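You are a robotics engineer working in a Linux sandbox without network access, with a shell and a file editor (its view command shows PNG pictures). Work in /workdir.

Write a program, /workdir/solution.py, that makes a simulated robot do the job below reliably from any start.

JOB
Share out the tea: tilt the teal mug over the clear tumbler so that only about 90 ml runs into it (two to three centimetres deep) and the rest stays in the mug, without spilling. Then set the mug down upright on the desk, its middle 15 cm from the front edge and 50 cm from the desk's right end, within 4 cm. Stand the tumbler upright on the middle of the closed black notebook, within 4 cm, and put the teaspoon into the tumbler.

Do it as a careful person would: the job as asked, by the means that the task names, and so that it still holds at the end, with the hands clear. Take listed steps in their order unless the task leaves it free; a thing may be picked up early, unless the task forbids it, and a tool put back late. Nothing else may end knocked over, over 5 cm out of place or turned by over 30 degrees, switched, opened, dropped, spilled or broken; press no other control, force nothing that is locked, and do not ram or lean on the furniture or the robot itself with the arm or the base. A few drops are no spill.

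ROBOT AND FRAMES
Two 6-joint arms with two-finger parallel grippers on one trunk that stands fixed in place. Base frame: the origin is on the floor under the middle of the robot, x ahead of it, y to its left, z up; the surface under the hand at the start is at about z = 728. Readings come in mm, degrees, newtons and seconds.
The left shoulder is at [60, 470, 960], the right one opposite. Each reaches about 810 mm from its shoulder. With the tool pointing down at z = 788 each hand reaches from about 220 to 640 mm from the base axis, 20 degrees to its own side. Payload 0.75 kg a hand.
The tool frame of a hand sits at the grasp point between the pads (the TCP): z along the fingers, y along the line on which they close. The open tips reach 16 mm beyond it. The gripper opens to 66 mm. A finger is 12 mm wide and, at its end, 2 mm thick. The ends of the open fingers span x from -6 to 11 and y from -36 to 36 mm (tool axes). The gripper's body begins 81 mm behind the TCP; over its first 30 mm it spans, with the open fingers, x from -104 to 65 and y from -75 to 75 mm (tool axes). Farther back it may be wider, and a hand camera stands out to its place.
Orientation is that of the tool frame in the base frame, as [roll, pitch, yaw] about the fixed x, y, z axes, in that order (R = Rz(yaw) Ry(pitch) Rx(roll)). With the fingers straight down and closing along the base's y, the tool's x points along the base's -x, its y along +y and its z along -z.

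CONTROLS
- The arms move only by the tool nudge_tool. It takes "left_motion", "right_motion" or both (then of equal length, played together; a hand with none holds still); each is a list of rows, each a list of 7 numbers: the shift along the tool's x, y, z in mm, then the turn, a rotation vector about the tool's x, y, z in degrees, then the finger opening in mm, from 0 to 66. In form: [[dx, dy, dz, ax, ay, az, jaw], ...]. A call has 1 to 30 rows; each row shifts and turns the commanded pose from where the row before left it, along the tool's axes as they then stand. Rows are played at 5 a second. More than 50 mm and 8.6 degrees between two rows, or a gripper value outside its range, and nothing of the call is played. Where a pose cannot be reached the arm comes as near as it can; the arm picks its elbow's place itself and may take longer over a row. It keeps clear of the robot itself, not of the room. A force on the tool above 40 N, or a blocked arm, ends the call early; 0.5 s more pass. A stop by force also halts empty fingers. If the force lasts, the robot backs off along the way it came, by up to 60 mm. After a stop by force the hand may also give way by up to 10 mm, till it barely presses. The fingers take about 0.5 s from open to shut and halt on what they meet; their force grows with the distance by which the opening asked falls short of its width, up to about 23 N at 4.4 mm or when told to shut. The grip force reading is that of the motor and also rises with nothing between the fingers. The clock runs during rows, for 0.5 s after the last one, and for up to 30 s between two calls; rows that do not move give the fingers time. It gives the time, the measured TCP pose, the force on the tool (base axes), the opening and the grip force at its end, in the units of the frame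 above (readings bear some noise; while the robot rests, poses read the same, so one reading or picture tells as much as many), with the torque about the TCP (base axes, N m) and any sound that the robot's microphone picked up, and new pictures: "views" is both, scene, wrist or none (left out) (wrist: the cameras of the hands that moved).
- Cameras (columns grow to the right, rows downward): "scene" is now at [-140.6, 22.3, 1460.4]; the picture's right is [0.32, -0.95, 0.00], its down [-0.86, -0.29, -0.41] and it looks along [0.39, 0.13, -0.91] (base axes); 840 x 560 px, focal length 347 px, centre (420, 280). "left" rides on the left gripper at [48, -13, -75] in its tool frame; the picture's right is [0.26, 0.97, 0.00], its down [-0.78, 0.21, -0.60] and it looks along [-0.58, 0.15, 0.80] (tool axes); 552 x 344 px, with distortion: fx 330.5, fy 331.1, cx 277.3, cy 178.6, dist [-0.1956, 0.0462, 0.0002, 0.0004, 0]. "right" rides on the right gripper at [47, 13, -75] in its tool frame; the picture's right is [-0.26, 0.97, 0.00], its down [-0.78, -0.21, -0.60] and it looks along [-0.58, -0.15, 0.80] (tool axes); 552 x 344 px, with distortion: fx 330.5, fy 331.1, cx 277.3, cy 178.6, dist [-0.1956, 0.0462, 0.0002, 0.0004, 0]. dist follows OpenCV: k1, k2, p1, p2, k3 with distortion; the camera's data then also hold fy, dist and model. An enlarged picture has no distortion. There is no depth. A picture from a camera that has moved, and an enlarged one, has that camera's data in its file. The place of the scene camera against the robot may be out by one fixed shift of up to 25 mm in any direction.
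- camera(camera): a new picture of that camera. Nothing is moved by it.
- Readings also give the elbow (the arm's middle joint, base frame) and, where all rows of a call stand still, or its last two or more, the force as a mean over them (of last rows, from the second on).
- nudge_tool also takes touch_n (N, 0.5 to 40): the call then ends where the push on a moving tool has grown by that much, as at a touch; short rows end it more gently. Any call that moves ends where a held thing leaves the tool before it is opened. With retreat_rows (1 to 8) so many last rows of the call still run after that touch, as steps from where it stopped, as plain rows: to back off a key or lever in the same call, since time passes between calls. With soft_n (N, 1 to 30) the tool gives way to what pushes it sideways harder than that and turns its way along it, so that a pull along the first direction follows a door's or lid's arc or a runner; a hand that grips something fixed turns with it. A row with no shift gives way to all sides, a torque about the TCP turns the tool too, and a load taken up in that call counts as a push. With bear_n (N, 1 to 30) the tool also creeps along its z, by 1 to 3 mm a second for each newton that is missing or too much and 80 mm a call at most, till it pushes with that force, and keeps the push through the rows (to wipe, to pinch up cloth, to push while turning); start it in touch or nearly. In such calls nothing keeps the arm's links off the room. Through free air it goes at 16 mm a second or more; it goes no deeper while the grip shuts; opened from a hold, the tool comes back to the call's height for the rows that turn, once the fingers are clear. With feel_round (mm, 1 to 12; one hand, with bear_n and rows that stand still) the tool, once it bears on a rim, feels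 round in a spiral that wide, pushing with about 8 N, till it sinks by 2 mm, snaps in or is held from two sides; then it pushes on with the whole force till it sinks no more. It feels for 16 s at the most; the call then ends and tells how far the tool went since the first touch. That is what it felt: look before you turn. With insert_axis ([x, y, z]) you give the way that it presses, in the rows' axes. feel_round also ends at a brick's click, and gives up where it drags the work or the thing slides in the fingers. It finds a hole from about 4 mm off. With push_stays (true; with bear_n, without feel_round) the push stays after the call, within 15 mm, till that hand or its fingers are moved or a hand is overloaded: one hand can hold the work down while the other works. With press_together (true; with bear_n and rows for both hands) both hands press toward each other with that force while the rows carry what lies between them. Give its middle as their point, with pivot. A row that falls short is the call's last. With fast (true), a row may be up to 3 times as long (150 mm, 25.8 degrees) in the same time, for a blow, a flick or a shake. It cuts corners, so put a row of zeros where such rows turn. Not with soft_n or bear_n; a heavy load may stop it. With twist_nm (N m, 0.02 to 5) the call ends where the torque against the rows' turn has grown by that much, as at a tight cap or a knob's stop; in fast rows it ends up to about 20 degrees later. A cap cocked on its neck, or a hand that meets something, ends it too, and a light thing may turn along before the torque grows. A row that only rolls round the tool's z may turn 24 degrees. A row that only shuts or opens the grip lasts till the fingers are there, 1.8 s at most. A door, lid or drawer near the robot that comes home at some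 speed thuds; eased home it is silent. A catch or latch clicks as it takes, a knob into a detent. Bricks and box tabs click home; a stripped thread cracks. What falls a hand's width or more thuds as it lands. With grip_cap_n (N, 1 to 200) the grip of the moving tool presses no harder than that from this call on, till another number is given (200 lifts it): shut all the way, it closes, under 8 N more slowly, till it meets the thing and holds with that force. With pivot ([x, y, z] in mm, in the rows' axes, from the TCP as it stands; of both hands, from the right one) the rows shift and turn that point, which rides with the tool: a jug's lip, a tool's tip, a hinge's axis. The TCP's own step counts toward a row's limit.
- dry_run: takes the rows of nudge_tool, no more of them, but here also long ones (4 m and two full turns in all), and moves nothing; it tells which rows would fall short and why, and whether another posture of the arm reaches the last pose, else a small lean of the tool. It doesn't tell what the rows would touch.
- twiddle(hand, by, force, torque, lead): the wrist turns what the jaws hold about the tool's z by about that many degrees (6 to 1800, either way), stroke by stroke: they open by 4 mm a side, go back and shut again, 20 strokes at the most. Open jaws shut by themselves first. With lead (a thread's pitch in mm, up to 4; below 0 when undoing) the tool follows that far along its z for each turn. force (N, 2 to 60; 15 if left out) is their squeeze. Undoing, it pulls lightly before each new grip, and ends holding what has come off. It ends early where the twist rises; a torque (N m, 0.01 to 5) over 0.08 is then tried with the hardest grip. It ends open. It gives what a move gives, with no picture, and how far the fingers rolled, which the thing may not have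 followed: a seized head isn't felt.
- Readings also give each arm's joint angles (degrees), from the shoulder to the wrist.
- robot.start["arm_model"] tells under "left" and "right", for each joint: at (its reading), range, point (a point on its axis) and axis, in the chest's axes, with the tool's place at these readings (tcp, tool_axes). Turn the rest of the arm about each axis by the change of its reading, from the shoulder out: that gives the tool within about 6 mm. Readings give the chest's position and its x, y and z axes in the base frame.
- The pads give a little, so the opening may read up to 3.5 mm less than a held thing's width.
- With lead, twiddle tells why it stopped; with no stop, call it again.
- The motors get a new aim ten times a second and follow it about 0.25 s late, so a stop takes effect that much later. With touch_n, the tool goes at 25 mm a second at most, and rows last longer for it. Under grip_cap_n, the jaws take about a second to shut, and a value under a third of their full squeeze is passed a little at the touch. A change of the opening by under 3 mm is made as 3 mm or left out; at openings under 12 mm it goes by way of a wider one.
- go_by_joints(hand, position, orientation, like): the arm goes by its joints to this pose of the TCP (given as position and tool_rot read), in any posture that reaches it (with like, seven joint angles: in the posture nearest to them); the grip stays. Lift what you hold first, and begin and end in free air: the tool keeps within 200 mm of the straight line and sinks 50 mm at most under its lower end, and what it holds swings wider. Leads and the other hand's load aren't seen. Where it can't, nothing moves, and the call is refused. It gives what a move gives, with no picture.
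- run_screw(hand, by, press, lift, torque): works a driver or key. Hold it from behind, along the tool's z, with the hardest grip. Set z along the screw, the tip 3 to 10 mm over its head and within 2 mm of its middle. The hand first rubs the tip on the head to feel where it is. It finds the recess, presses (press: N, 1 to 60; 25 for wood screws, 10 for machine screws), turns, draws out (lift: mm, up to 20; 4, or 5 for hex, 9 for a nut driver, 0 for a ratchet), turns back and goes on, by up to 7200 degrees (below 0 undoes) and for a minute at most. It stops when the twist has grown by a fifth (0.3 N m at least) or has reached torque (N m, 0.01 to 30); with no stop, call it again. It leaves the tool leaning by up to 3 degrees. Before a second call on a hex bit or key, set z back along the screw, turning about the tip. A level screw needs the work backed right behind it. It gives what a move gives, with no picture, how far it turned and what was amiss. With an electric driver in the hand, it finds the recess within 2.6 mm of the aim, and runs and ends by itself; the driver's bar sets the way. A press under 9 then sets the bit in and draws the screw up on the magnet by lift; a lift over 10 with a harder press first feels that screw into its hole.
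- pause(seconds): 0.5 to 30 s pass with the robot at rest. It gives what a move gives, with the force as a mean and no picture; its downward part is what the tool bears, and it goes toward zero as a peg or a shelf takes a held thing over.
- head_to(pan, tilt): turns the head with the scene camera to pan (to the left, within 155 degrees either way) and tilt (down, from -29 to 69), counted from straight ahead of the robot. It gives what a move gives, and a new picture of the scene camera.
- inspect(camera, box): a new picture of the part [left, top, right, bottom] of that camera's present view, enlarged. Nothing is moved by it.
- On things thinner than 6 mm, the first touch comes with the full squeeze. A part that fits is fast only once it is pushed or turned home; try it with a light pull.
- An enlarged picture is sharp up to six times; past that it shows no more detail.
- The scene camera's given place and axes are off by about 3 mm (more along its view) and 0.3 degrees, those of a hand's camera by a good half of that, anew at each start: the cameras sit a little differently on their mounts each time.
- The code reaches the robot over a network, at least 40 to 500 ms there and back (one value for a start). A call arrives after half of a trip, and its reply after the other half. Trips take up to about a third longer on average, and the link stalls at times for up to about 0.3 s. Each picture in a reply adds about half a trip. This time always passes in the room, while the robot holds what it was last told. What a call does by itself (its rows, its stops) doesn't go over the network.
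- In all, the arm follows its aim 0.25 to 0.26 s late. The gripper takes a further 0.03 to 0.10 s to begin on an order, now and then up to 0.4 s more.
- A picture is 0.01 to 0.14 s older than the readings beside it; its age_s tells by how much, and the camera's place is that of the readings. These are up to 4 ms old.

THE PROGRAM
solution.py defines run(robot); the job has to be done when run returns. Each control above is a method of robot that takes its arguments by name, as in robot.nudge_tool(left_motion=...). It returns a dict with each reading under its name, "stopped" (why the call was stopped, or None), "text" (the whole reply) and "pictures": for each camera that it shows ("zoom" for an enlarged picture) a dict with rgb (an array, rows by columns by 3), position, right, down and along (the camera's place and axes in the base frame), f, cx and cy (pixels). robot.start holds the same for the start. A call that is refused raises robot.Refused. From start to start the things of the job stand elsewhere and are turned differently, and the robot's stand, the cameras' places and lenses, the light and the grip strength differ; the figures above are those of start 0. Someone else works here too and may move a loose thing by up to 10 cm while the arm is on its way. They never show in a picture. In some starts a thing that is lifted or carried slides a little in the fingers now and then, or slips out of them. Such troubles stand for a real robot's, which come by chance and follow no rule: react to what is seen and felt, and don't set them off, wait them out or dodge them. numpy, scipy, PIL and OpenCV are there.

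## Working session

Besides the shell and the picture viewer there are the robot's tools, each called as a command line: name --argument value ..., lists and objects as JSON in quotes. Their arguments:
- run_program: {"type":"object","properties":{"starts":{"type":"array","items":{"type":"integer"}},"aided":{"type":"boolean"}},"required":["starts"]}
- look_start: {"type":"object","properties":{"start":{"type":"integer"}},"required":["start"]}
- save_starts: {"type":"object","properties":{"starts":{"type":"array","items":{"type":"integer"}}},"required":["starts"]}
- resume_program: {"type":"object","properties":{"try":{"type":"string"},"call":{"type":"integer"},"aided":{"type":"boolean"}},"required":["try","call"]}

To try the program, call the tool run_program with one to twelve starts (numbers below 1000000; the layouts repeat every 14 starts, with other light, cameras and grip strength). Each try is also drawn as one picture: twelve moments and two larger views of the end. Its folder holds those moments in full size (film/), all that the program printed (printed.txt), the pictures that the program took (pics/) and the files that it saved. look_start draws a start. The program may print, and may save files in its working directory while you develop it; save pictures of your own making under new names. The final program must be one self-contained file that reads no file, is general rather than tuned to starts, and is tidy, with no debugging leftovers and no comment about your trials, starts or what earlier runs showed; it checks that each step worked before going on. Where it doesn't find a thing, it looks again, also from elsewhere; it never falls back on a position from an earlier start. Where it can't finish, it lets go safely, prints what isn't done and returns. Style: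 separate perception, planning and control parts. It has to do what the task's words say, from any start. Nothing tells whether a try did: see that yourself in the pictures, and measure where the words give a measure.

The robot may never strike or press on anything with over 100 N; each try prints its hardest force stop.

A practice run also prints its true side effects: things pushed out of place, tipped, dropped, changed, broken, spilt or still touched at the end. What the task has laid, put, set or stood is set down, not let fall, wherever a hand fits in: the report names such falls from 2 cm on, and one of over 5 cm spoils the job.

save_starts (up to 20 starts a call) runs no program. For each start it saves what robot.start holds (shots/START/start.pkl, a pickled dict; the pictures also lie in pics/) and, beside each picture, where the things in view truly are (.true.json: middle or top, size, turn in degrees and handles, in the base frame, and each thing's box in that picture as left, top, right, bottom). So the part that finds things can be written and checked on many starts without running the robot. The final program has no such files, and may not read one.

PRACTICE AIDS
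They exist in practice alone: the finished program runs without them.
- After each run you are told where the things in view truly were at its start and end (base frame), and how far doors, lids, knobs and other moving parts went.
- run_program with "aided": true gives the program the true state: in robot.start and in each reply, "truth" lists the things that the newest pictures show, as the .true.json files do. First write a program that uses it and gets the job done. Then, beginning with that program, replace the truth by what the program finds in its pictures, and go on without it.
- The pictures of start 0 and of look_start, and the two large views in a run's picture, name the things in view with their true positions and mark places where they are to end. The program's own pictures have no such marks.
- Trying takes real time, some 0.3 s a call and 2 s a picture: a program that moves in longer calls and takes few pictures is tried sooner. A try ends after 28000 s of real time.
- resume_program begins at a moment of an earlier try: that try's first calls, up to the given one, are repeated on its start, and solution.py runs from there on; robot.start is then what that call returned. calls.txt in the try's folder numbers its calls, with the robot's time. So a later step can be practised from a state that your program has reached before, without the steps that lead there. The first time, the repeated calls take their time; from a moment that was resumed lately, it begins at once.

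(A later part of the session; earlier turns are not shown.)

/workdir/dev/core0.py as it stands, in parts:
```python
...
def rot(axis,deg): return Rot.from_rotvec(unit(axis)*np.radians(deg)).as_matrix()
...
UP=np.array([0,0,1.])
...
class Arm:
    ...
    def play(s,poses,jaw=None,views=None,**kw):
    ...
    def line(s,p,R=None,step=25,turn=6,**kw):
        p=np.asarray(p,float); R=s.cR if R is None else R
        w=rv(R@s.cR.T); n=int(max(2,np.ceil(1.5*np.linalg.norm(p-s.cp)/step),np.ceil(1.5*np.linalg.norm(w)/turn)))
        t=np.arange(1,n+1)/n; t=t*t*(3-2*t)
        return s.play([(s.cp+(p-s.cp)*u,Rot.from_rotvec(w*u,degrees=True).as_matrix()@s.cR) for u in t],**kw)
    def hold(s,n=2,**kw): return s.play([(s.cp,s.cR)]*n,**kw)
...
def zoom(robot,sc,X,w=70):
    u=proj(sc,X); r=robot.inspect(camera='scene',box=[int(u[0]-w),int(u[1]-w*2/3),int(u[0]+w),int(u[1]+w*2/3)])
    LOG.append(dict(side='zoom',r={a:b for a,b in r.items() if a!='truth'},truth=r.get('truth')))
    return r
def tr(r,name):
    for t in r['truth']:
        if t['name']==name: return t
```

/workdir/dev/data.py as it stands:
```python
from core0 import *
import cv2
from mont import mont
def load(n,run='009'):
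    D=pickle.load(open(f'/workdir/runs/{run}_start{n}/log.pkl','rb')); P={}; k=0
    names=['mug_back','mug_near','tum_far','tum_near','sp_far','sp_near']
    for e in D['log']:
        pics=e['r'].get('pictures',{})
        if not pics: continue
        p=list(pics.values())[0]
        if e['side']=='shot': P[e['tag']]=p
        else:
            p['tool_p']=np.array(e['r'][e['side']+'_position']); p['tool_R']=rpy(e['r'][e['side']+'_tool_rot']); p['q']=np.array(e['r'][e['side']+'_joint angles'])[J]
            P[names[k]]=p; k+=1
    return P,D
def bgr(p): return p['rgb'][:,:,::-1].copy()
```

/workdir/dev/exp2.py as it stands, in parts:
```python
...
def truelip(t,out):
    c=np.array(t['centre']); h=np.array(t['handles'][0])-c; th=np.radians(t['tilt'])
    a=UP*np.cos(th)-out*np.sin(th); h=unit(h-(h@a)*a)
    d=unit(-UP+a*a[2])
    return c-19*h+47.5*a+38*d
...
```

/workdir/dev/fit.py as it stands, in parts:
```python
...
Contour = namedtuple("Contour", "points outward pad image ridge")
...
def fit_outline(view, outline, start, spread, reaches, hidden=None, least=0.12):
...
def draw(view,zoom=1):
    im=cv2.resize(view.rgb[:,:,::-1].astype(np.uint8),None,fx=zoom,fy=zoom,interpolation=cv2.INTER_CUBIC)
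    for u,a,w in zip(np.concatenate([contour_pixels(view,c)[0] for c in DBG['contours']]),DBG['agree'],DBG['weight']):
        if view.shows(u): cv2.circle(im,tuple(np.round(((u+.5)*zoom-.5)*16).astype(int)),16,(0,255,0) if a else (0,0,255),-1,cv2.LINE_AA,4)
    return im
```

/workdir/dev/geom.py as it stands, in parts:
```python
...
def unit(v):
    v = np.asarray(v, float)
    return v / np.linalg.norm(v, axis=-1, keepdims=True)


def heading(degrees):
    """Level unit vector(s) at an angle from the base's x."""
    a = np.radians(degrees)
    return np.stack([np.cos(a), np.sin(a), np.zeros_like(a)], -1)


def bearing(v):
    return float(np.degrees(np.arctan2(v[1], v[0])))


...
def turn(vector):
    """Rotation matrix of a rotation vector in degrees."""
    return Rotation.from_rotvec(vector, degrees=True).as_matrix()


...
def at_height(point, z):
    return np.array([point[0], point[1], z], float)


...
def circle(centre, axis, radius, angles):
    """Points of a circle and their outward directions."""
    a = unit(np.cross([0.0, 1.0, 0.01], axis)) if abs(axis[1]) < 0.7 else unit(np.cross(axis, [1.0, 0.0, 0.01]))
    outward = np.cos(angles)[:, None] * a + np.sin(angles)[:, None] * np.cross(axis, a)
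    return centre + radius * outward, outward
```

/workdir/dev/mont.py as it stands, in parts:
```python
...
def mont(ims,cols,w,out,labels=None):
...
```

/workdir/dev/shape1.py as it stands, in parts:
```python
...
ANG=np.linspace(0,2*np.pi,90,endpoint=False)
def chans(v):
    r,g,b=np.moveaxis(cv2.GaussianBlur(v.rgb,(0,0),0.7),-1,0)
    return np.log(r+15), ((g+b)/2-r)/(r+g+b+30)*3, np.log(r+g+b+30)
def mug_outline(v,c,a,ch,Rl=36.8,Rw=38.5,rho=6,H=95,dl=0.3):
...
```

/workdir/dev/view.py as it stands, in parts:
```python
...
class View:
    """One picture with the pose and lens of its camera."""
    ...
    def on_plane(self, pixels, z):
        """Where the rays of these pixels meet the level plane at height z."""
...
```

View /tmp/a.png

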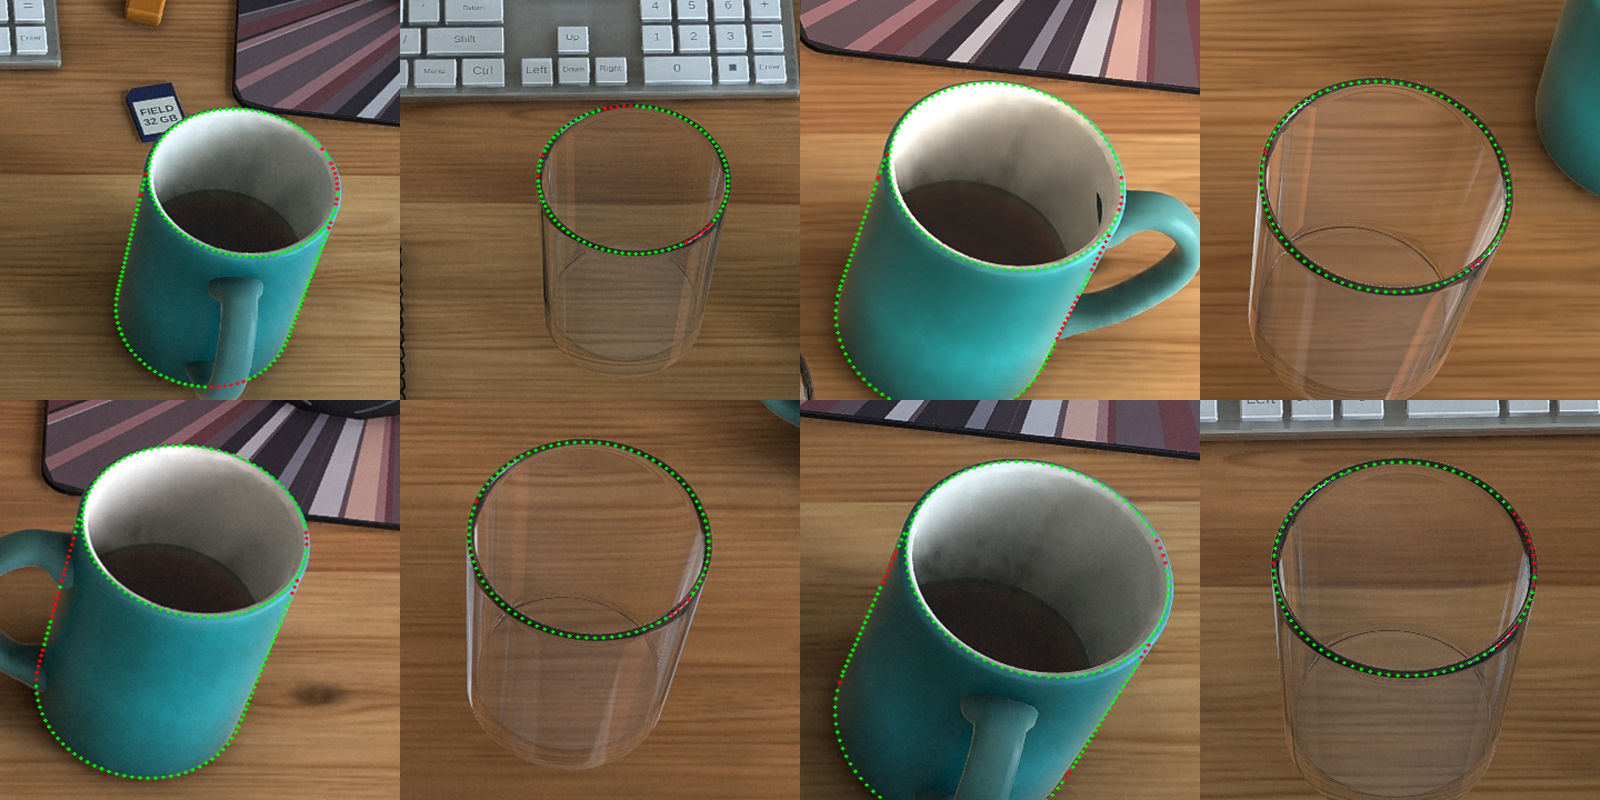

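```bash
cd /workdir/dev; cat > wrist0.py <<'EOF'
from shape1 import *
np.set_printoptions(precision=1,suppress=True,linewidth=200)
ims=[]
for n in (3,4,5,7,8,9):
    P,D=load(n); T=D['T']; m=T['mug']; c=at_height(np.array(m['centre'])-19*heading(m['yaw']),823); t=at_height(T['tumbler']['centre'],818.7)
    s=f'{n}'
    for tag in ('mug_back','mug_near'):
        v=View(P[tag]); ch=chans(v)
        def ol(p):
            a=unit([p[3]/57.3,p[4]/57.3,1]); P_,o=circle(c+p[:3],a,37.4,ANG); return [Contour(P_,o,0,ch[0],0)]
        best=max((fit_outline(v,ol,[dx,dy,0,0,0],[20,20,10,3,3],[8,4,2,2]) for dx in(-16,-8,0,8,16) for dy in(-16,-8,0,8,16)),key=lambda r:r[1])
        x,q,_=fit_outline(v,ol,best[0],[20,20,10,3,3],[2,2]); s+=f' | {tag} {x} {q:.2f}'
        if tag=='mug_near': ims.append(draw(v))
    for tag in ('tum_near',):
        v=View(P[tag]); ch=chans(v)
        def ol(p):
            a=unit([p[3]/57.3,p[4]/57.3,1]); return [Contour(*circle(t+p[:3],a,38.3,ANG),0,ch[2],2.0)]
        best=max((fit_outline(v,ol,[dx,dy,0,0,0],[20,20,10,3,3],[8,4,2,2]) for dx in(-16,-8,0,8,16) for dy in(-16,-8,0,8,16)),key=lambda r:r[1])
        x,q,_=fit_outline(v,ol,best[0],[20,20,10,3,3],[2,2]); s+=f' | {tag} {x} {q:.2f}'
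        ims.append(draw(v))
    print(s)
mont(ims[:8]+ims[-1:],3,500,'/tmp/a.png')
EOF
python3 wrist0.py
```

```text
3 | mug_back [ 3.5  6.2  9.5 -0.9 -0.1] 0.67 | mug_near [-2.2  6.6  7.2  1.  -0.3] 0.89 | tum_near [-1.3  7.1  6.2 -1.1  2.4] 0.79
4 | mug_back [ 4.6  6.4 11.3 -2.2 -0.9] 0.77 | mug_near [ -4.2   3.9   7.4  -0.8 -10.3] 1.00 | tum_near [-2.8  5.1  3.3 -0.6  1. ] 0.81
5 | mug_back [-3.6  5.5  8.  -0.4  0.5] 0.67 | mug_near [-2.3  2.8  2.9  2.4 -1.6] 0.84 | tum_near [ 1.3 -5.   0.3  0.1 -1.1] 0.85
7 | mug_back [-9.8  9.2  9.2  2.7 -2.7] 0.90 | mug_near [-13.    7.6   5.2   3.7  -3.2] 0.94 | tum_near [-2.1 -3.6 -0.2  0.2 -2.6] 0.83
8 | mug_back [  2.3 -18.    6.4  -0.6   1.5] 0.56 | mug_near [ 1.1 -9.4  2.2  1.9  3.6] 0.78 | tum_near [ 1.9 -5.3 -3.7 -3.1  3.2] 0.77
9 | mug_back [-1.   6.2 11.4  7.5  0.3] 1.00 | mug_near [-6.5  0.6  7.7 -2.1  0.6] 1.00 | tum_near [-1.8 -1.4  3.7 -1.7 -0.8] 0.80
```

View /tmp/a.png

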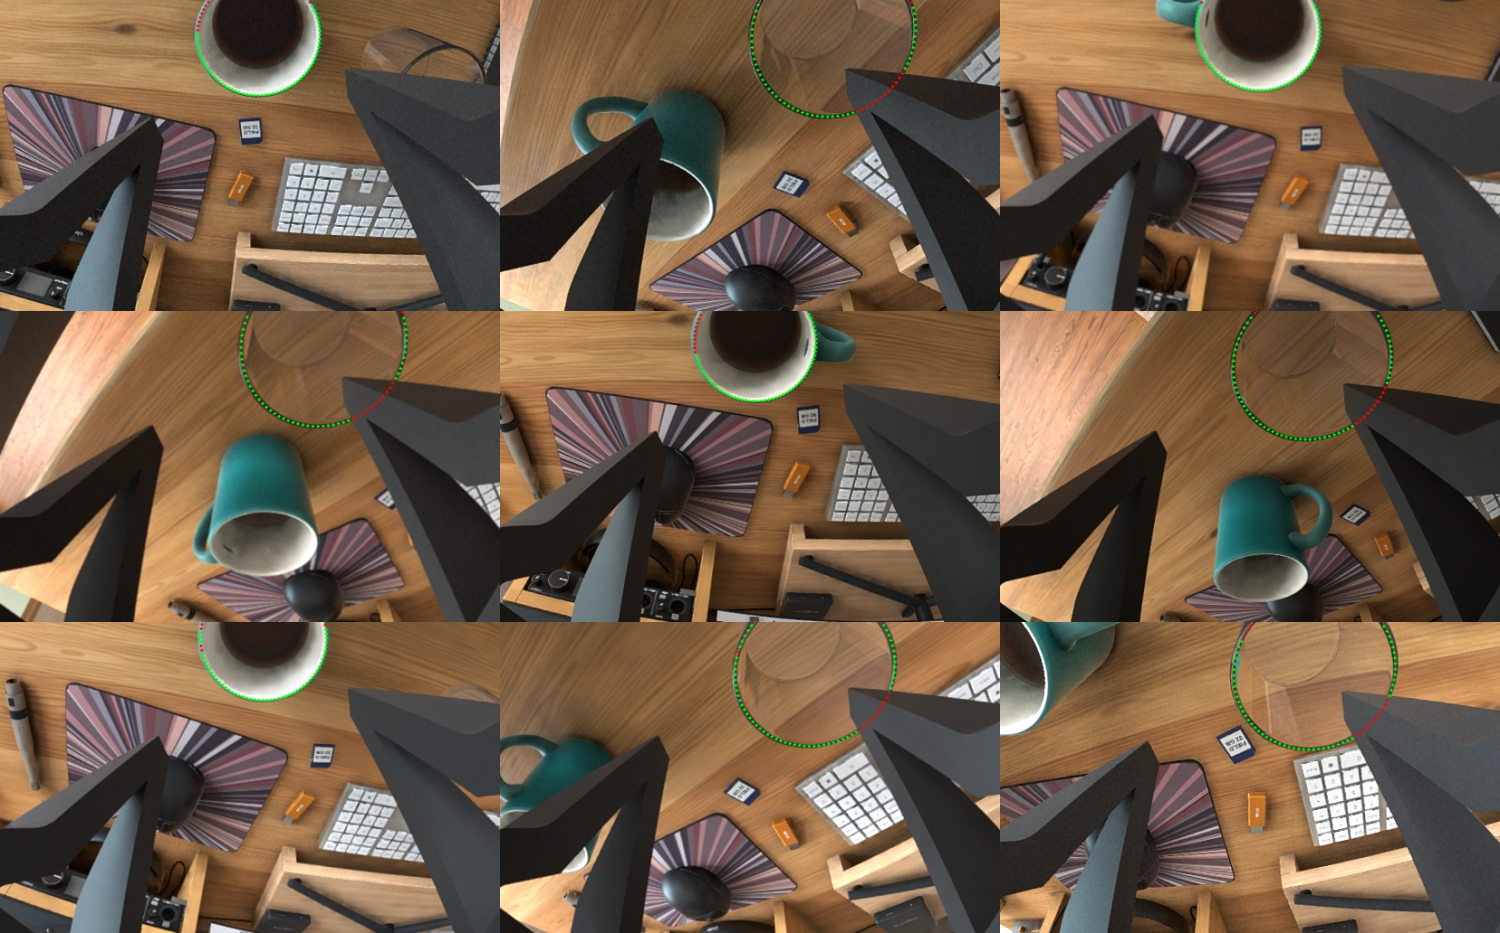

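```bash
cd /workdir/dev; cat > level0.py <<'EOF'
from shape1 import *
import pickle,json,glob
np.set_printoptions(precision=1,suppress=True,linewidth=200)
ims=[]
for n in (3,4,5,7,8,9):
    P,D=load(n); T=D['T']; m=T['mug']; c=at_height(np.array(m['centre'])-19*heading(m['yaw']),823)
    v=View(P['mug']); ch=chans(v)
    yy,xx=np.nonzero(ch[1]>0.3); c0=at_height(v.on_plane([xx.mean(),yy.mean()],760),823)
    x,q,_=fit_outline(v,lambda p:mug_outline(v,c0+p[:3],UP,ch,37.6,38.1,8),[0,0,0],[20,20,20],[20,12,8,4,2,2]); c0=c0+x
    e=bearing(c0-v.position); A=np.radians(e+np.linspace(-35,35,30)); o=heading(np.degrees(A))
    def ol(p): return [Contour(c0-p[0]*UP+p[1]*o,o,0,-ch[2],0)]
    x,q,_=fit_outline(v,ol,[48,34.5],[20,.01],[15,4,2,2]); s=f'{n} scene {x} {q:.2f}'
    v=View(P['mug_back']); ch=chans(v)
    def ol(p):
        a=unit([p[3]/57.3,p[4]/57.3,1]); P_,o=circle(c+p[:3],a,38.0,ANG); return [Contour(P_,o,0,ch[0],0)]
    best=max((fit_outline(v,ol,[dx,dy,0,0,0],[20,20,10,3,3],[8,4,2,2]) for dx in(-16,-8,0,8,16) for dy in(-16,-8,0,8,16)),key=lambda r:r[1])
    c1=c+best[0][:3]
    def ol2(p):
        P_,o=circle(c1-x[0]*UP+[p[0],p[1],0],UP,p[2],ANG); return [Contour(P_,o,0,-v.rgb.sum(-1)/200,0)]
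    y,q,_=fit_outline(v,ol2,[0,0,33],[5,5,3],[5,3,2,2]); print(s,'wrist',y,round(q,2))
def pic(f):
    p=json.load(open(f[:-4]+'.json')); p['rgb']=cv2.imread(f)[:,:,::-1]; return p
for f in ['../runs/007_start0/pics/021_zoom.png','../runs/007_start0/pics/023_zoom.png','../runs/007_start0/pics/036_zoom.png','../runs/008_start0/pics/025_zoom.png','../runs/005_start0/pics/027_zoom.png']:
    try: v=View(pic(f),[3,0,0])
    except Exception as e: print(e); continue
    ch=chans(v); out=heading(95 if '005' not in f else 55); th=np.radians(55)
    a0=UP*np.cos(th)-out*np.sin(th); side=np.cross(UP,out); d=np.cross(side,a0); d*=-np.sign(d[2])
    c0=np.array([289,-140,860])-38*d+(0 if '005' not in f else np.array([0,27,-25]))
    def pose(p): return c0+p[:3], turn(side*p[3]+d*p[4])@a0
    x,q,u=fit_outline(v,lambda p:mug_outline(v,*pose(p),ch,37.6,38.1,8),np.zeros(5),[20,20,20,10,10],[15,12,8,4,2,2])
    c,a=pose(x); print(f[-22:],c+38*unit(-UP+a*a[2])-[289,-140,820],np.degrees(np.arccos(a[2])).round(1),round(bearing(-a)),round(q,2)); ims.append(draw(v)[:420,130:650])
mont(ims,4,400,'/tmp/a.png')
EOF
python3 level0.py
```

```text
3 scene [46.9 34.5] 1.00 wrist [ 1.3  1.5 34.6] 0.99
4 scene [49.6 34.5] 1.00 wrist [ 0.4  3.5 33.7] 0.99
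5 scene [46.3 34.5] 1.00 wrist [-1.8  2.2 34.4] 0.83
7 scene [57.  34.5] 1.00 wrist [-3.2  4.5 33.9] 0.84
8 scene [46.2 34.5] 1.00 wrist [-0.4 -1.9 34.4] 1.0
9 scene [54.  34.5] 1.00 wrist [-2.   1.9 34.1] 0.92
art0/pics/021_zoom.png [ 7.4  1.2 41.2] 50.9 100 0.7
art0/pics/023_zoom.png [ 7.5  0.8 40.3] 52.9 100 0.7
art0/pics/036_zoom.png [ 4.6  1.8 43.3] 65.2 100 0.66
art0/pics/025_zoom.png [ 4.4 -5.6 35.4] 65.0 100 0.67
art0/pics/027_zoom.png [ 2.5 22.1 19. ] 47.7 57 0.76
```

View /tmp/a.png

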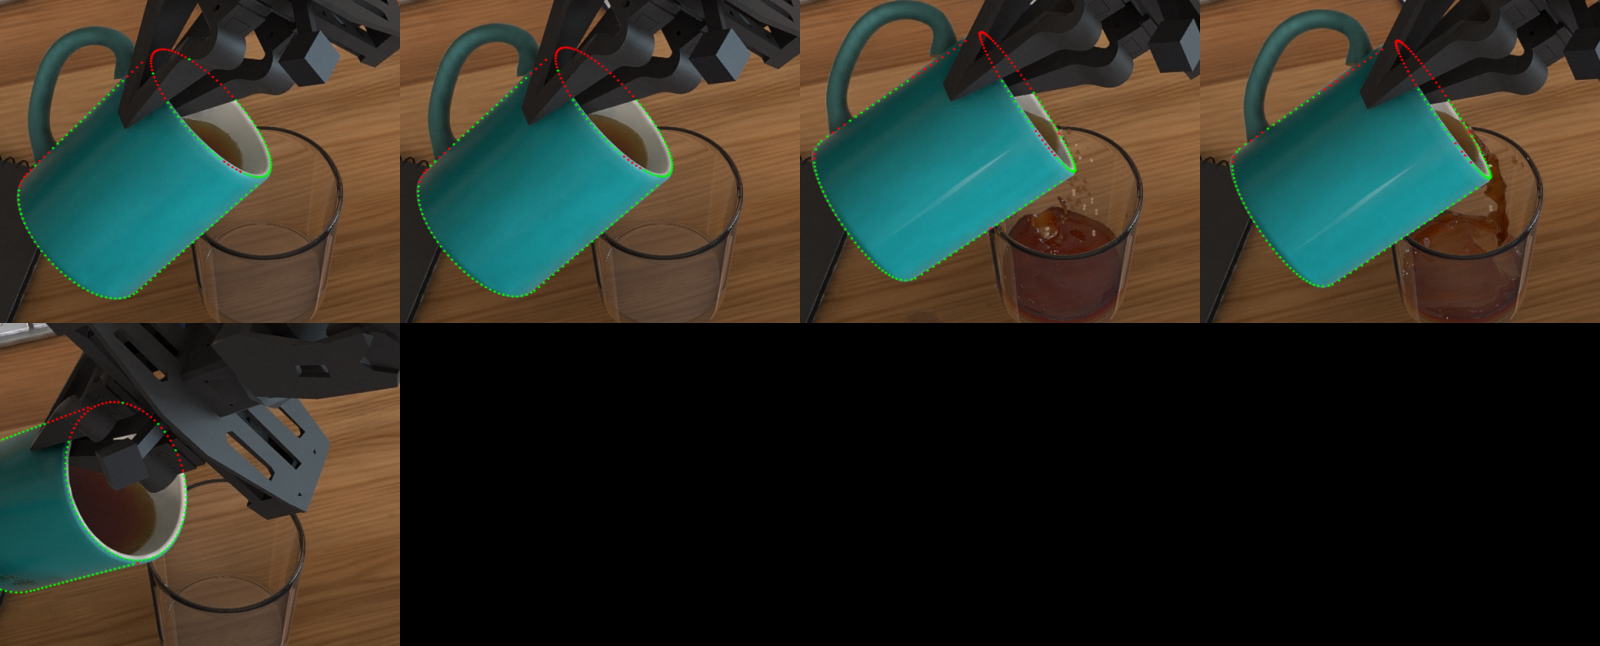

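```bash
cd /workdir/dev; cat >> exp2.py <<'EOF'
def pour3(robot,plan,fwd=0,drop=1.0):
    S=pickle.load(open('/workdir/dev/state2.pkl','rb'))
    st=dict(robot.start); st.update(S['start'])
    class P: start=st; nudge_tool=staticmethod(robot.nudge_tool)
    R=Arm(P,'right'); R.cp,R.cR=S['cp'],S['cR']; R.jaw=0
    out=S['out']; ax=np.cross(UP,-out); R1=R.cR.copy(); tum=S['tum']
    def pose(th,o=0):
        Rr=rot(ax,th-46)@R1; u=min(1,(th-46)/8)
        return S['lipw']+o-UP*min(26,th-46)*drop-out*fwd*u-Rr@S['lip'],Rr
    for seq in plan:
        r=R.play([pose(t) for t in seq])
        z=zoom(robot,S['sc'],tum+[0,20,-20])
        t=tr(z,'mug'); print(seq[-1],r['clock'],t['tilt'],np.round(truelip(t,out)-tum),np.round(R.p-R.cp))
    if plan: R.play([pose(t) for t in np.linspace(plan[-1][-1],46,6)[1:]])
    o=np.array([110,-170,20])
    R.line(R.cp+[0,0,70]); R.line(*pose(46,o+[0,0,50])); R.hold(10)
    zoom(robot,S['sc'],tum+[0,20,-40])
    R.play([pose(t,o) for t in range(46,110,4)]); R.hold(25); print(tr(zoom(robot,S['sc'],tum+o),'mug')['tilt'])
EOF
cat > ../solution.py <<'EOF'
import sys; sys.path.insert(0,'/workdir/dev')
from exp2 import *
def run(robot):
    pour3(robot,[])
EOF
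```

```text
(no output)
```

resume_program --try "007_start0" --call 14 --aided true

```text
start 0: the program ran to its end; ended at 57 s after 7 calls; force stops 0; side effects: mug tipped; spilled 137 ml or g; mug is still touched; something was spilt; picture: runs/010_start0/film.png
truly, at the start (base frame, mm): mug middle [378.0, -285.0, 775.0], turned -93.0 degrees; tumbler middle [289.0, -140.0, 774.0], turned -37.0 degrees; desk front top [335.0, -100.0, 728.0], turned -90.0 degrees; notebook middle [371.0, 76.0, 734.0], turned 149.0 degrees; teaspoon middle [320.0, 323.0, 735.0], turned -180.0 degrees; memory card middle [496.0, -168.0, 729.0], turned -78.0 degrees; monitor power button middle [671.0, -215.0, 868.0], slid to -0.0 (shut 0.0, open 2.0); enter key middle [534.0, -110.0, 736.0], slid to -0.0 (shut 0.0, open 2.0); keypad point key middle [534.0, -92.0, 736.0], slid to -0.0 (shut 0.0, open 2.0); usb stick middle [579.0, -172.0, 732.0], turned -105.0 degrees; keypad three key middle [552.0, -92.0, 738.0], slid to -0.0 (shut 0.0, open 2.0); wireless mouse middle [595.0, -338.0, 752.0], turned -104.0 degrees; keypad zero key middle [533.0, -66.0, 736.0], slid to -0.0 (shut 0.0, open 2.0); keypad plus key middle [571.0, -109.0, 739.0], slid to -0.0 (shut 0.0, open 2.0); keypad two key middle [552.0, -74.0, 738.0], slid to -0.0 (shut 0.0, open 2.0); keypad six key middle [571.0, -91.0, 739.0], slid to -0.0 (shut 0.0, open 2.0)
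truly, at the end (base frame, mm): mug middle [402.0, -259.0, 932.0], turned 5.0 degrees; tumbler middle [289.0, -140.0, 774.0], turned -37.0 degrees; desk front top [335.0, -100.0, 728.0], turned -90.0 degrees; notebook middle [371.0, 76.0, 734.0], turned 149.0 degrees; teaspoon middle [320.0, 323.0, 735.0], turned -180.0 degrees; memory card middle [496.0, -168.0, 729.0], turned -78.0 degrees; wireless mouse middle [595.0, -338.0, 752.0], turned -104.0 degrees; mouse pad middle [580.0, -346.0, 729.0], turned -98.0 degrees; right mouse button middle [619.0, -360.0, 762.0], slid to -0.0 (shut 0.0, open 1.0); left mouse button middle [627.0, -330.0, 762.0], slid to -0.0 (shut 0.0, open 1.0); scroll wheel middle [624.0, -345.0, 760.0], turned to 0.0 degrees (shut 0.0, open 360.0); usb stick middle [579.0, -172.0, 732.0], turned -105.0 degrees; main volume knob middle [673.0, -461.0, 842.0], turned to 45.0 degrees (shut 0.0, open 270.0); condenser microphone middle [550.0, -530.0, 738.0], turned 87.0 degrees; keypad zero key middle [533.0, -66.0, 736.0], slid to -0.0 (shut 0.0, open 2.0); ctrl key middle [527.0, 258.0, 736.0], slid to -0.0 (shut 0.0, open 2.0)
truly, parts that move: monitor power button slides from 0 (shut) to 2 (open) mm: -0 at the start, -0 to -0 on the way, -0 at the end; enter key slides from 0 (shut) to 2 (open) mm: -0 at the start, -0 to -0 on the way, -0 at the end; keypad point key slides from 0 (shut) to 2 (open) mm: -0 at the start, -0 to -0 on the way, -0 at the end; keypad three key slides from 0 (shut) to 2 (open) mm: -0 at the start, -0 to -0 on the way, -0 at the end; keypad zero key slides from 0 (shut) to 2 (open) mm: -0 at the start, -0 to -0 on the way, -0 at the end; keypad plus key slides from 0 (shut) to 2 (open) mm: -0 at the start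, -0 to -0 on the way, -0 at the end; keypad two key slides from 0 (shut) to 2 (open) mm: -0 at the start, -0 to -0 on the way, -0 at the end; keypad six key slides from 0 (shut) to 2 (open) mm: -0 at the start, -0 to -0 on the way, -0 at the end
103
```

```bash
cd /workdir; sed -i 's/pour3(robot,\[\])/pour3(robot,[[48,50,52,54],[56,58,60,62,64,66,68,70,72,72,72]],fwd=3)/' solution.py
```

```text
(no output)
```

resume_program --try "007_start0" --call 14 --aided true

```text
start 0: the program ran to its end; ended at 64 s after 12 calls; force stops 0; side effects: mug tipped; spilled 79 ml or g; mug is still touched; something was spilt; picture: runs/011_start0/film.png
truly, at the start (base frame, mm): mug middle [378.0, -285.0, 775.0], turned -93.0 degrees; tumbler middle [289.0, -140.0, 774.0], turned -37.0 degrees; desk front top [335.0, -100.0, 728.0], turned -90.0 degrees; notebook middle [371.0, 76.0, 734.0], turned 149.0 degrees; teaspoon middle [320.0, 323.0, 735.0], turned -180.0 degrees; memory card middle [496.0, -168.0, 729.0], turned -78.0 degrees; monitor power button middle [671.0, -215.0, 868.0], slid to -0.0 (shut 0.0, open 2.0); enter key middle [534.0, -110.0, 736.0], slid to -0.0 (shut 0.0, open 2.0); keypad point key middle [534.0, -92.0, 736.0], slid to -0.0 (shut 0.0, open 2.0); usb stick middle [579.0, -172.0, 732.0], turned -105.0 degrees; keypad three key middle [552.0, -92.0, 738.0], slid to -0.0 (shut 0.0, open 2.0); wireless mouse middle [595.0, -338.0, 752.0], turned -104.0 degrees; keypad zero key middle [533.0, -66.0, 736.0], slid to -0.0 (shut 0.0, open 2.0); keypad plus key middle [571.0, -109.0, 739.0], slid to -0.0 (shut 0.0, open 2.0); keypad two key middle [552.0, -74.0, 738.0], slid to -0.0 (shut 0.0, open 2.0); keypad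 six key middle [571.0, -91.0, 739.0], slid to -0.0 (shut 0.0, open 2.0)
truly, at the end (base frame, mm): mug middle [404.0, -269.0, 930.0], turned 4.0 degrees; tumbler middle [289.0, -140.0, 774.0], turned -37.0 degrees; desk front top [335.0, -100.0, 728.0], turned -90.0 degrees; notebook middle [371.0, 76.0, 734.0], turned 149.0 degrees; teaspoon middle [320.0, 323.0, 735.0], turned -180.0 degrees; memory card middle [496.0, -168.0, 729.0], turned -78.0 degrees; wireless mouse middle [595.0, -338.0, 752.0], turned -104.0 degrees; mouse pad middle [580.0, -346.0, 729.0], turned -98.0 degrees; right mouse button middle [619.0, -360.0, 762.0], slid to -0.0 (shut 0.0, open 1.0); left mouse button middle [627.0, -330.0, 762.0], slid to -0.0 (shut 0.0, open 1.0); scroll wheel middle [624.0, -345.0, 760.0], turned to 0.0 degrees (shut 0.0, open 360.0); usb stick middle [579.0, -172.0, 732.0], turned -105.0 degrees; main volume knob middle [673.0, -461.0, 842.0], turned to 45.0 degrees (shut 0.0, open 270.0); condenser microphone middle [550.0, -530.0, 738.0], turned 87.0 degrees; keypad zero key middle [533.0, -66.0, 736.0], slid to -0.0 (shut 0.0, open 2.0); ctrl key middle [527.0, 258.0, 736.0], slid to -0.0 (shut 0.0, open 2.0)
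truly, parts that move: monitor power button slides from 0 (shut) to 2 (open) mm: -0 at the start, -0 to -0 on the way, -0 at the end; enter key slides from 0 (shut) to 2 (open) mm: -0 at the start, -0 to -0 on the way, -0 at the end; keypad point key slides from 0 (shut) to 2 (open) mm: -0 at the start, -0 to -0 on the way, -0 at the end; keypad three key slides from 0 (shut) to 2 (open) mm: -0 at the start, -0 to -0 on the way, -0 at the end; keypad zero key slides from 0 (shut) to 2 (open) mm: -0 at the start, -0 to -0 on the way, -0 at the end; keypad plus key slides from 0 (shut) to 2 (open) mm: -0 at the start, -0 to -0 on the way, -0 at the end; keypad two key slides from 0 (shut) to 2 (open) mm: -0 at the start, -0 to -0 on the way, -0 at the end; keypad six key slides from 0 (shut) to 2 (open) mm: -0 at the start, -0 to -0 on the way, -0 at the end
54 41.2 51 [-1. -1. 38.] [ -0.  -0. -14.]
72 44.4 69 [-7.  3. 34.] [0. 2. 2.]
103
```

```bash
cd /workdir; ls . dev runs | head -120; cat dev/geom.py dev/view.py dev/fit.py
```

```text
.:
dev
pics
runs
shots
solution.py
start0

dev:
__pycache__
core0.py
data.py
exp2.py
exp3.py
fit.py
geom.py
ikpath.py
lastz.py
level0.py
mont.py
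ortho0.py
plat0.py
plat1.py
shape0.py
shape1.py
state2.pkl
view.py
wrist0.py

runs:
002_start9
004_start0
005_start0
006_start0
007_start0
008_start0
009_start3
009_start4
009_start5
009_start7
009_start8
009_start9
010_start0
011_start0
import cv2
import numpy as np
from scipy.optimize import least_squares
from scipy.spatial.transform import Rotation

UP = np.array([0.0, 0.0, 1.0])


def unit(v):
    v = np.asarray(v, float)
    return v / np.linalg.norm(v, axis=-1, keepdims=True)


def heading(degrees):
    """Level unit vector(s) at an angle from the base's x."""
    a = np.radians(degrees)
    return np.stack([np.cos(a), np.sin(a), np.zeros_like(a)], -1)


def bearing(v):
    return float(np.degrees(np.arctan2(v[1], v[0])))


def wrap(degrees):
    return (degrees + 180.0) % 360.0 - 180.0


def turn(vector):
    """Rotation matrix of a rotation vector in degrees."""
    return Rotation.from_rotvec(vector, degrees=True).as_matrix()


def turn_vector(matrix):
    return Rotation.from_matrix(matrix).as_rotvec(degrees=True)


def at_height(point, z):
    return np.array([point[0], point[1], z], float)


def gap(a, b):
    """Level distance between two points."""
    return float(np.hypot(a[0] - b[0], a[1] - b[1]))


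def circle(centre, axis, radius, angles):
    """Points of a circle and their outward directions."""
    a = unit(np.cross([0.0, 1.0, 0.01], axis)) if abs(axis[1]) < 0.7 else unit(np.cross(axis, [1.0, 0.0, 0.01]))
    outward = np.cos(angles)[:, None] * a + np.sin(angles)[:, None] * np.cross(axis, a)
    return centre + radius * outward, outward
from geom import *
class View:
    """One picture with the pose and lens of its camera."""

    def __init__(self, picture, shift=(0, 0, 0), twist=(0, 0, 0)):
        self.rgb = picture["rgb"].astype(np.float32)
        self.height, self.width = self.rgb.shape[:2]
        self.position = np.asarray(picture["position"], float) + shift
        self.axes = turn(twist) @ np.array([picture["right"], picture["down"], picture["along"]], float)
        self.focal = np.array([picture["f"], picture.get("fy", picture["f"])])
        self.centre = np.array([picture["cx"], picture["cy"]]) - 0.5
        self.k1, self.k2 = picture["dist"][:2] if "dist" in picture else (0.0, 0.0)

    def project(self, points):
        local = (points - self.position) @ self.axes.T
        flat = local[..., :2] / np.maximum(local[..., 2:], 1e-3)
        r2 = np.minimum((flat ** 2).sum(-1, keepdims=True), 2.0)
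        return flat * (1 + self.k1 * r2 + self.k2 * r2 ** 2) * self.focal + self.centre

    def on_plane(self, pixels, z):
        """Where the rays of these pixels meet the level plane at height z."""
        bent = (np.asarray(pixels, float) - self.centre) / self.focal
        flat = bent
        for _ in range(8):
            r2 = (flat ** 2).sum(-1, keepdims=True)
            flat = bent / (1 + self.k1 * r2 + self.k2 * r2 ** 2)
        ray = flat @ self.axes[:2] + self.axes[2]
        return self.position + ray * (z - self.position[2]) / ray[..., 2:]

    def scale(self, point):
        """Pixels per millimetre at a point."""
        return self.focal[0] / ((point - self.position) @ self.axes[2])

    def shows(self, pixels, margin=1):
        return ((pixels >= margin) & (pixels <= [self.width - 1 - margin, self.height - 1 - margin])).all(-1)


def sample(image, pixels):
    pixels = np.clip(pixels, -1e4, 1e4).astype(np.float32)
    if pixels.ndim == 2:
        return sample(image, pixels[None])[0]
    return cv2.remap(image, pixels[..., 0], pixels[..., 1], cv2.INTER_LINEAR, borderMode=cv2.BORDER_REPLICATE)
from view import *
from collections import namedtuple
Contour = namedtuple("Contour", "points outward pad image ridge")
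DBG={}

def contour_pixels(view, contour):
    """Pixels of a model contour and its outward normals in the picture."""
    pixels = view.project(contour.points)
    along = unit(np.gradient(pixels, axis=0) + 1e-9)
    normals = np.stack([along[:, 1], -along[:, 0]], 1)
    away = view.project(contour.points + contour.outward) - pixels
    normals *= np.where((normals * away).sum(1, keepdims=True) < 0, -1, 1)
    return pixels + normals * contour.pad * view.scale(contour.points)[:, None], normals


def search_edges(view, contour, reach, hidden):
    """For each contour point, the best falling edge or dark ridge along its normal."""
    pixels, normals = contour_pixels(view, contour)
    scale = float(np.median(view.scale(contour.points)))
    step = 0.5
    span = max(2, round((contour.ridge * scale if contour.ridge else 1.5) / step))
    count = int(max(reach * scale, 2.0) / step) + span
    offsets = np.arange(-count, count + 1) * step
    places = pixels[:, None] + offsets[None, :, None] * normals[:, None]
    profile = cv2.GaussianBlur(sample(contour.image, places), (0, 0), 1.2, sigmaY=0.01)
    inner, middle, outer = profile[:, :-2 * span], profile[:, span:-span], profile[:, 2 * span:]
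    response = np.minimum(inner, outer) - middle if contour.ridge else inner - outer
    places, offsets = places[:, span:-span], offsets[span:-span]
    usable = view.shows(places, 3)
    if hidden is not None:
        usable &= sample(hidden, places) < 0.5
    response = np.where(usable, response, 0.0)
    best = (response * (1 - 0.5 * (offsets / offsets[-1]) ** 2)).argmax(1)
    strength = response[np.arange(len(best)), best]
    near = np.abs(np.arange(len(offsets)) - best[:, None]) <= span
    weight = np.maximum(response - 0.6 * strength[:, None], 0) * near + 1e-9 * near
    found = (weight * offsets).sum(1) / weight.sum(1)
    return pixels + found[:, None] * normals, normals, strength, usable[:, len(offsets) // 2]


def fit_outline(view, outline, start, spread, reaches, hidden=None, least=0.12):
    start, spread = np.asarray(start, float), np.asarray(spread, float)
    params = start.copy()
    for reach in reaches:
        contours = outline(params)
        found, normals, strength, usable = map(np.concatenate, zip(*(search_edges(view, c, reach, hidden) for c in contours)))
        weight = np.clip(strength / least - 1, 0, 1) * usable
        scale = float(np.median(view.scale(contours[0].points)))
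        noise = max(0.5, 0.2 * reach * scale)

        def misses(p):
            pixels = np.concatenate([contour_pixels(view, c)[0] for c in outline(p)])
            return ((pixels - found) * normals).sum(1)

        def cost(p):
            miss = misses(p) / noise
            return np.r_[weight * np.sign(miss) * np.sqrt(np.log1p(miss ** 2)), (p - start) / spread]

        params = least_squares(cost, params, diff_step=None, x_scale=spread, max_nfev=12, method="lm").x if False else solve(misses, params, start, spread, weight, noise)
    agree = (np.abs(misses(params)) < max(1.5, 0.8 * scale)) & (weight > 0.3)
    DBG.update(found=found,agree=agree,contours=outline(params),miss=misses(params),weight=weight)
    return params, agree.sum() / max(usable.sum(), 1), usable.mean()

def solve(misses, params, start, spread, weight, noise):
    steps = np.diag(np.minimum(spread * 0.05, 0.05))
    slope = np.stack([(misses(params + s) - misses(params - s)) / (2 * s.sum()) for s in steps], 1)
    miss, change = misses(params), np.zeros(len(params))
    for _ in range(10):
        w = weight / (noise ** 2 + (miss + slope @ change) ** 2)
        normal = slope.T @ (w[:, None] * slope) + np.diag(spread ** -2.0)
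        change = -np.linalg.solve(normal, slope.T @ (w * miss) + (params - start) / spread ** 2)
    return params + change

def draw(view,zoom=1):
    im=cv2.resize(view.rgb[:,:,::-1].astype(np.uint8),None,fx=zoom,fy=zoom,interpolation=cv2.INTER_CUBIC)
    for u,a,w in zip(np.concatenate([contour_pixels(view,c)[0] for c in DBG['contours']]),DBG['agree'],DBG['weight']):
        if view.shows(u): cv2.circle(im,tuple(np.round(((u+.5)*zoom-.5)*16).astype(int)),16,(0,255,0) if a else (0,0,255),-1,cv2.LINE_AA,4)
    return im
```

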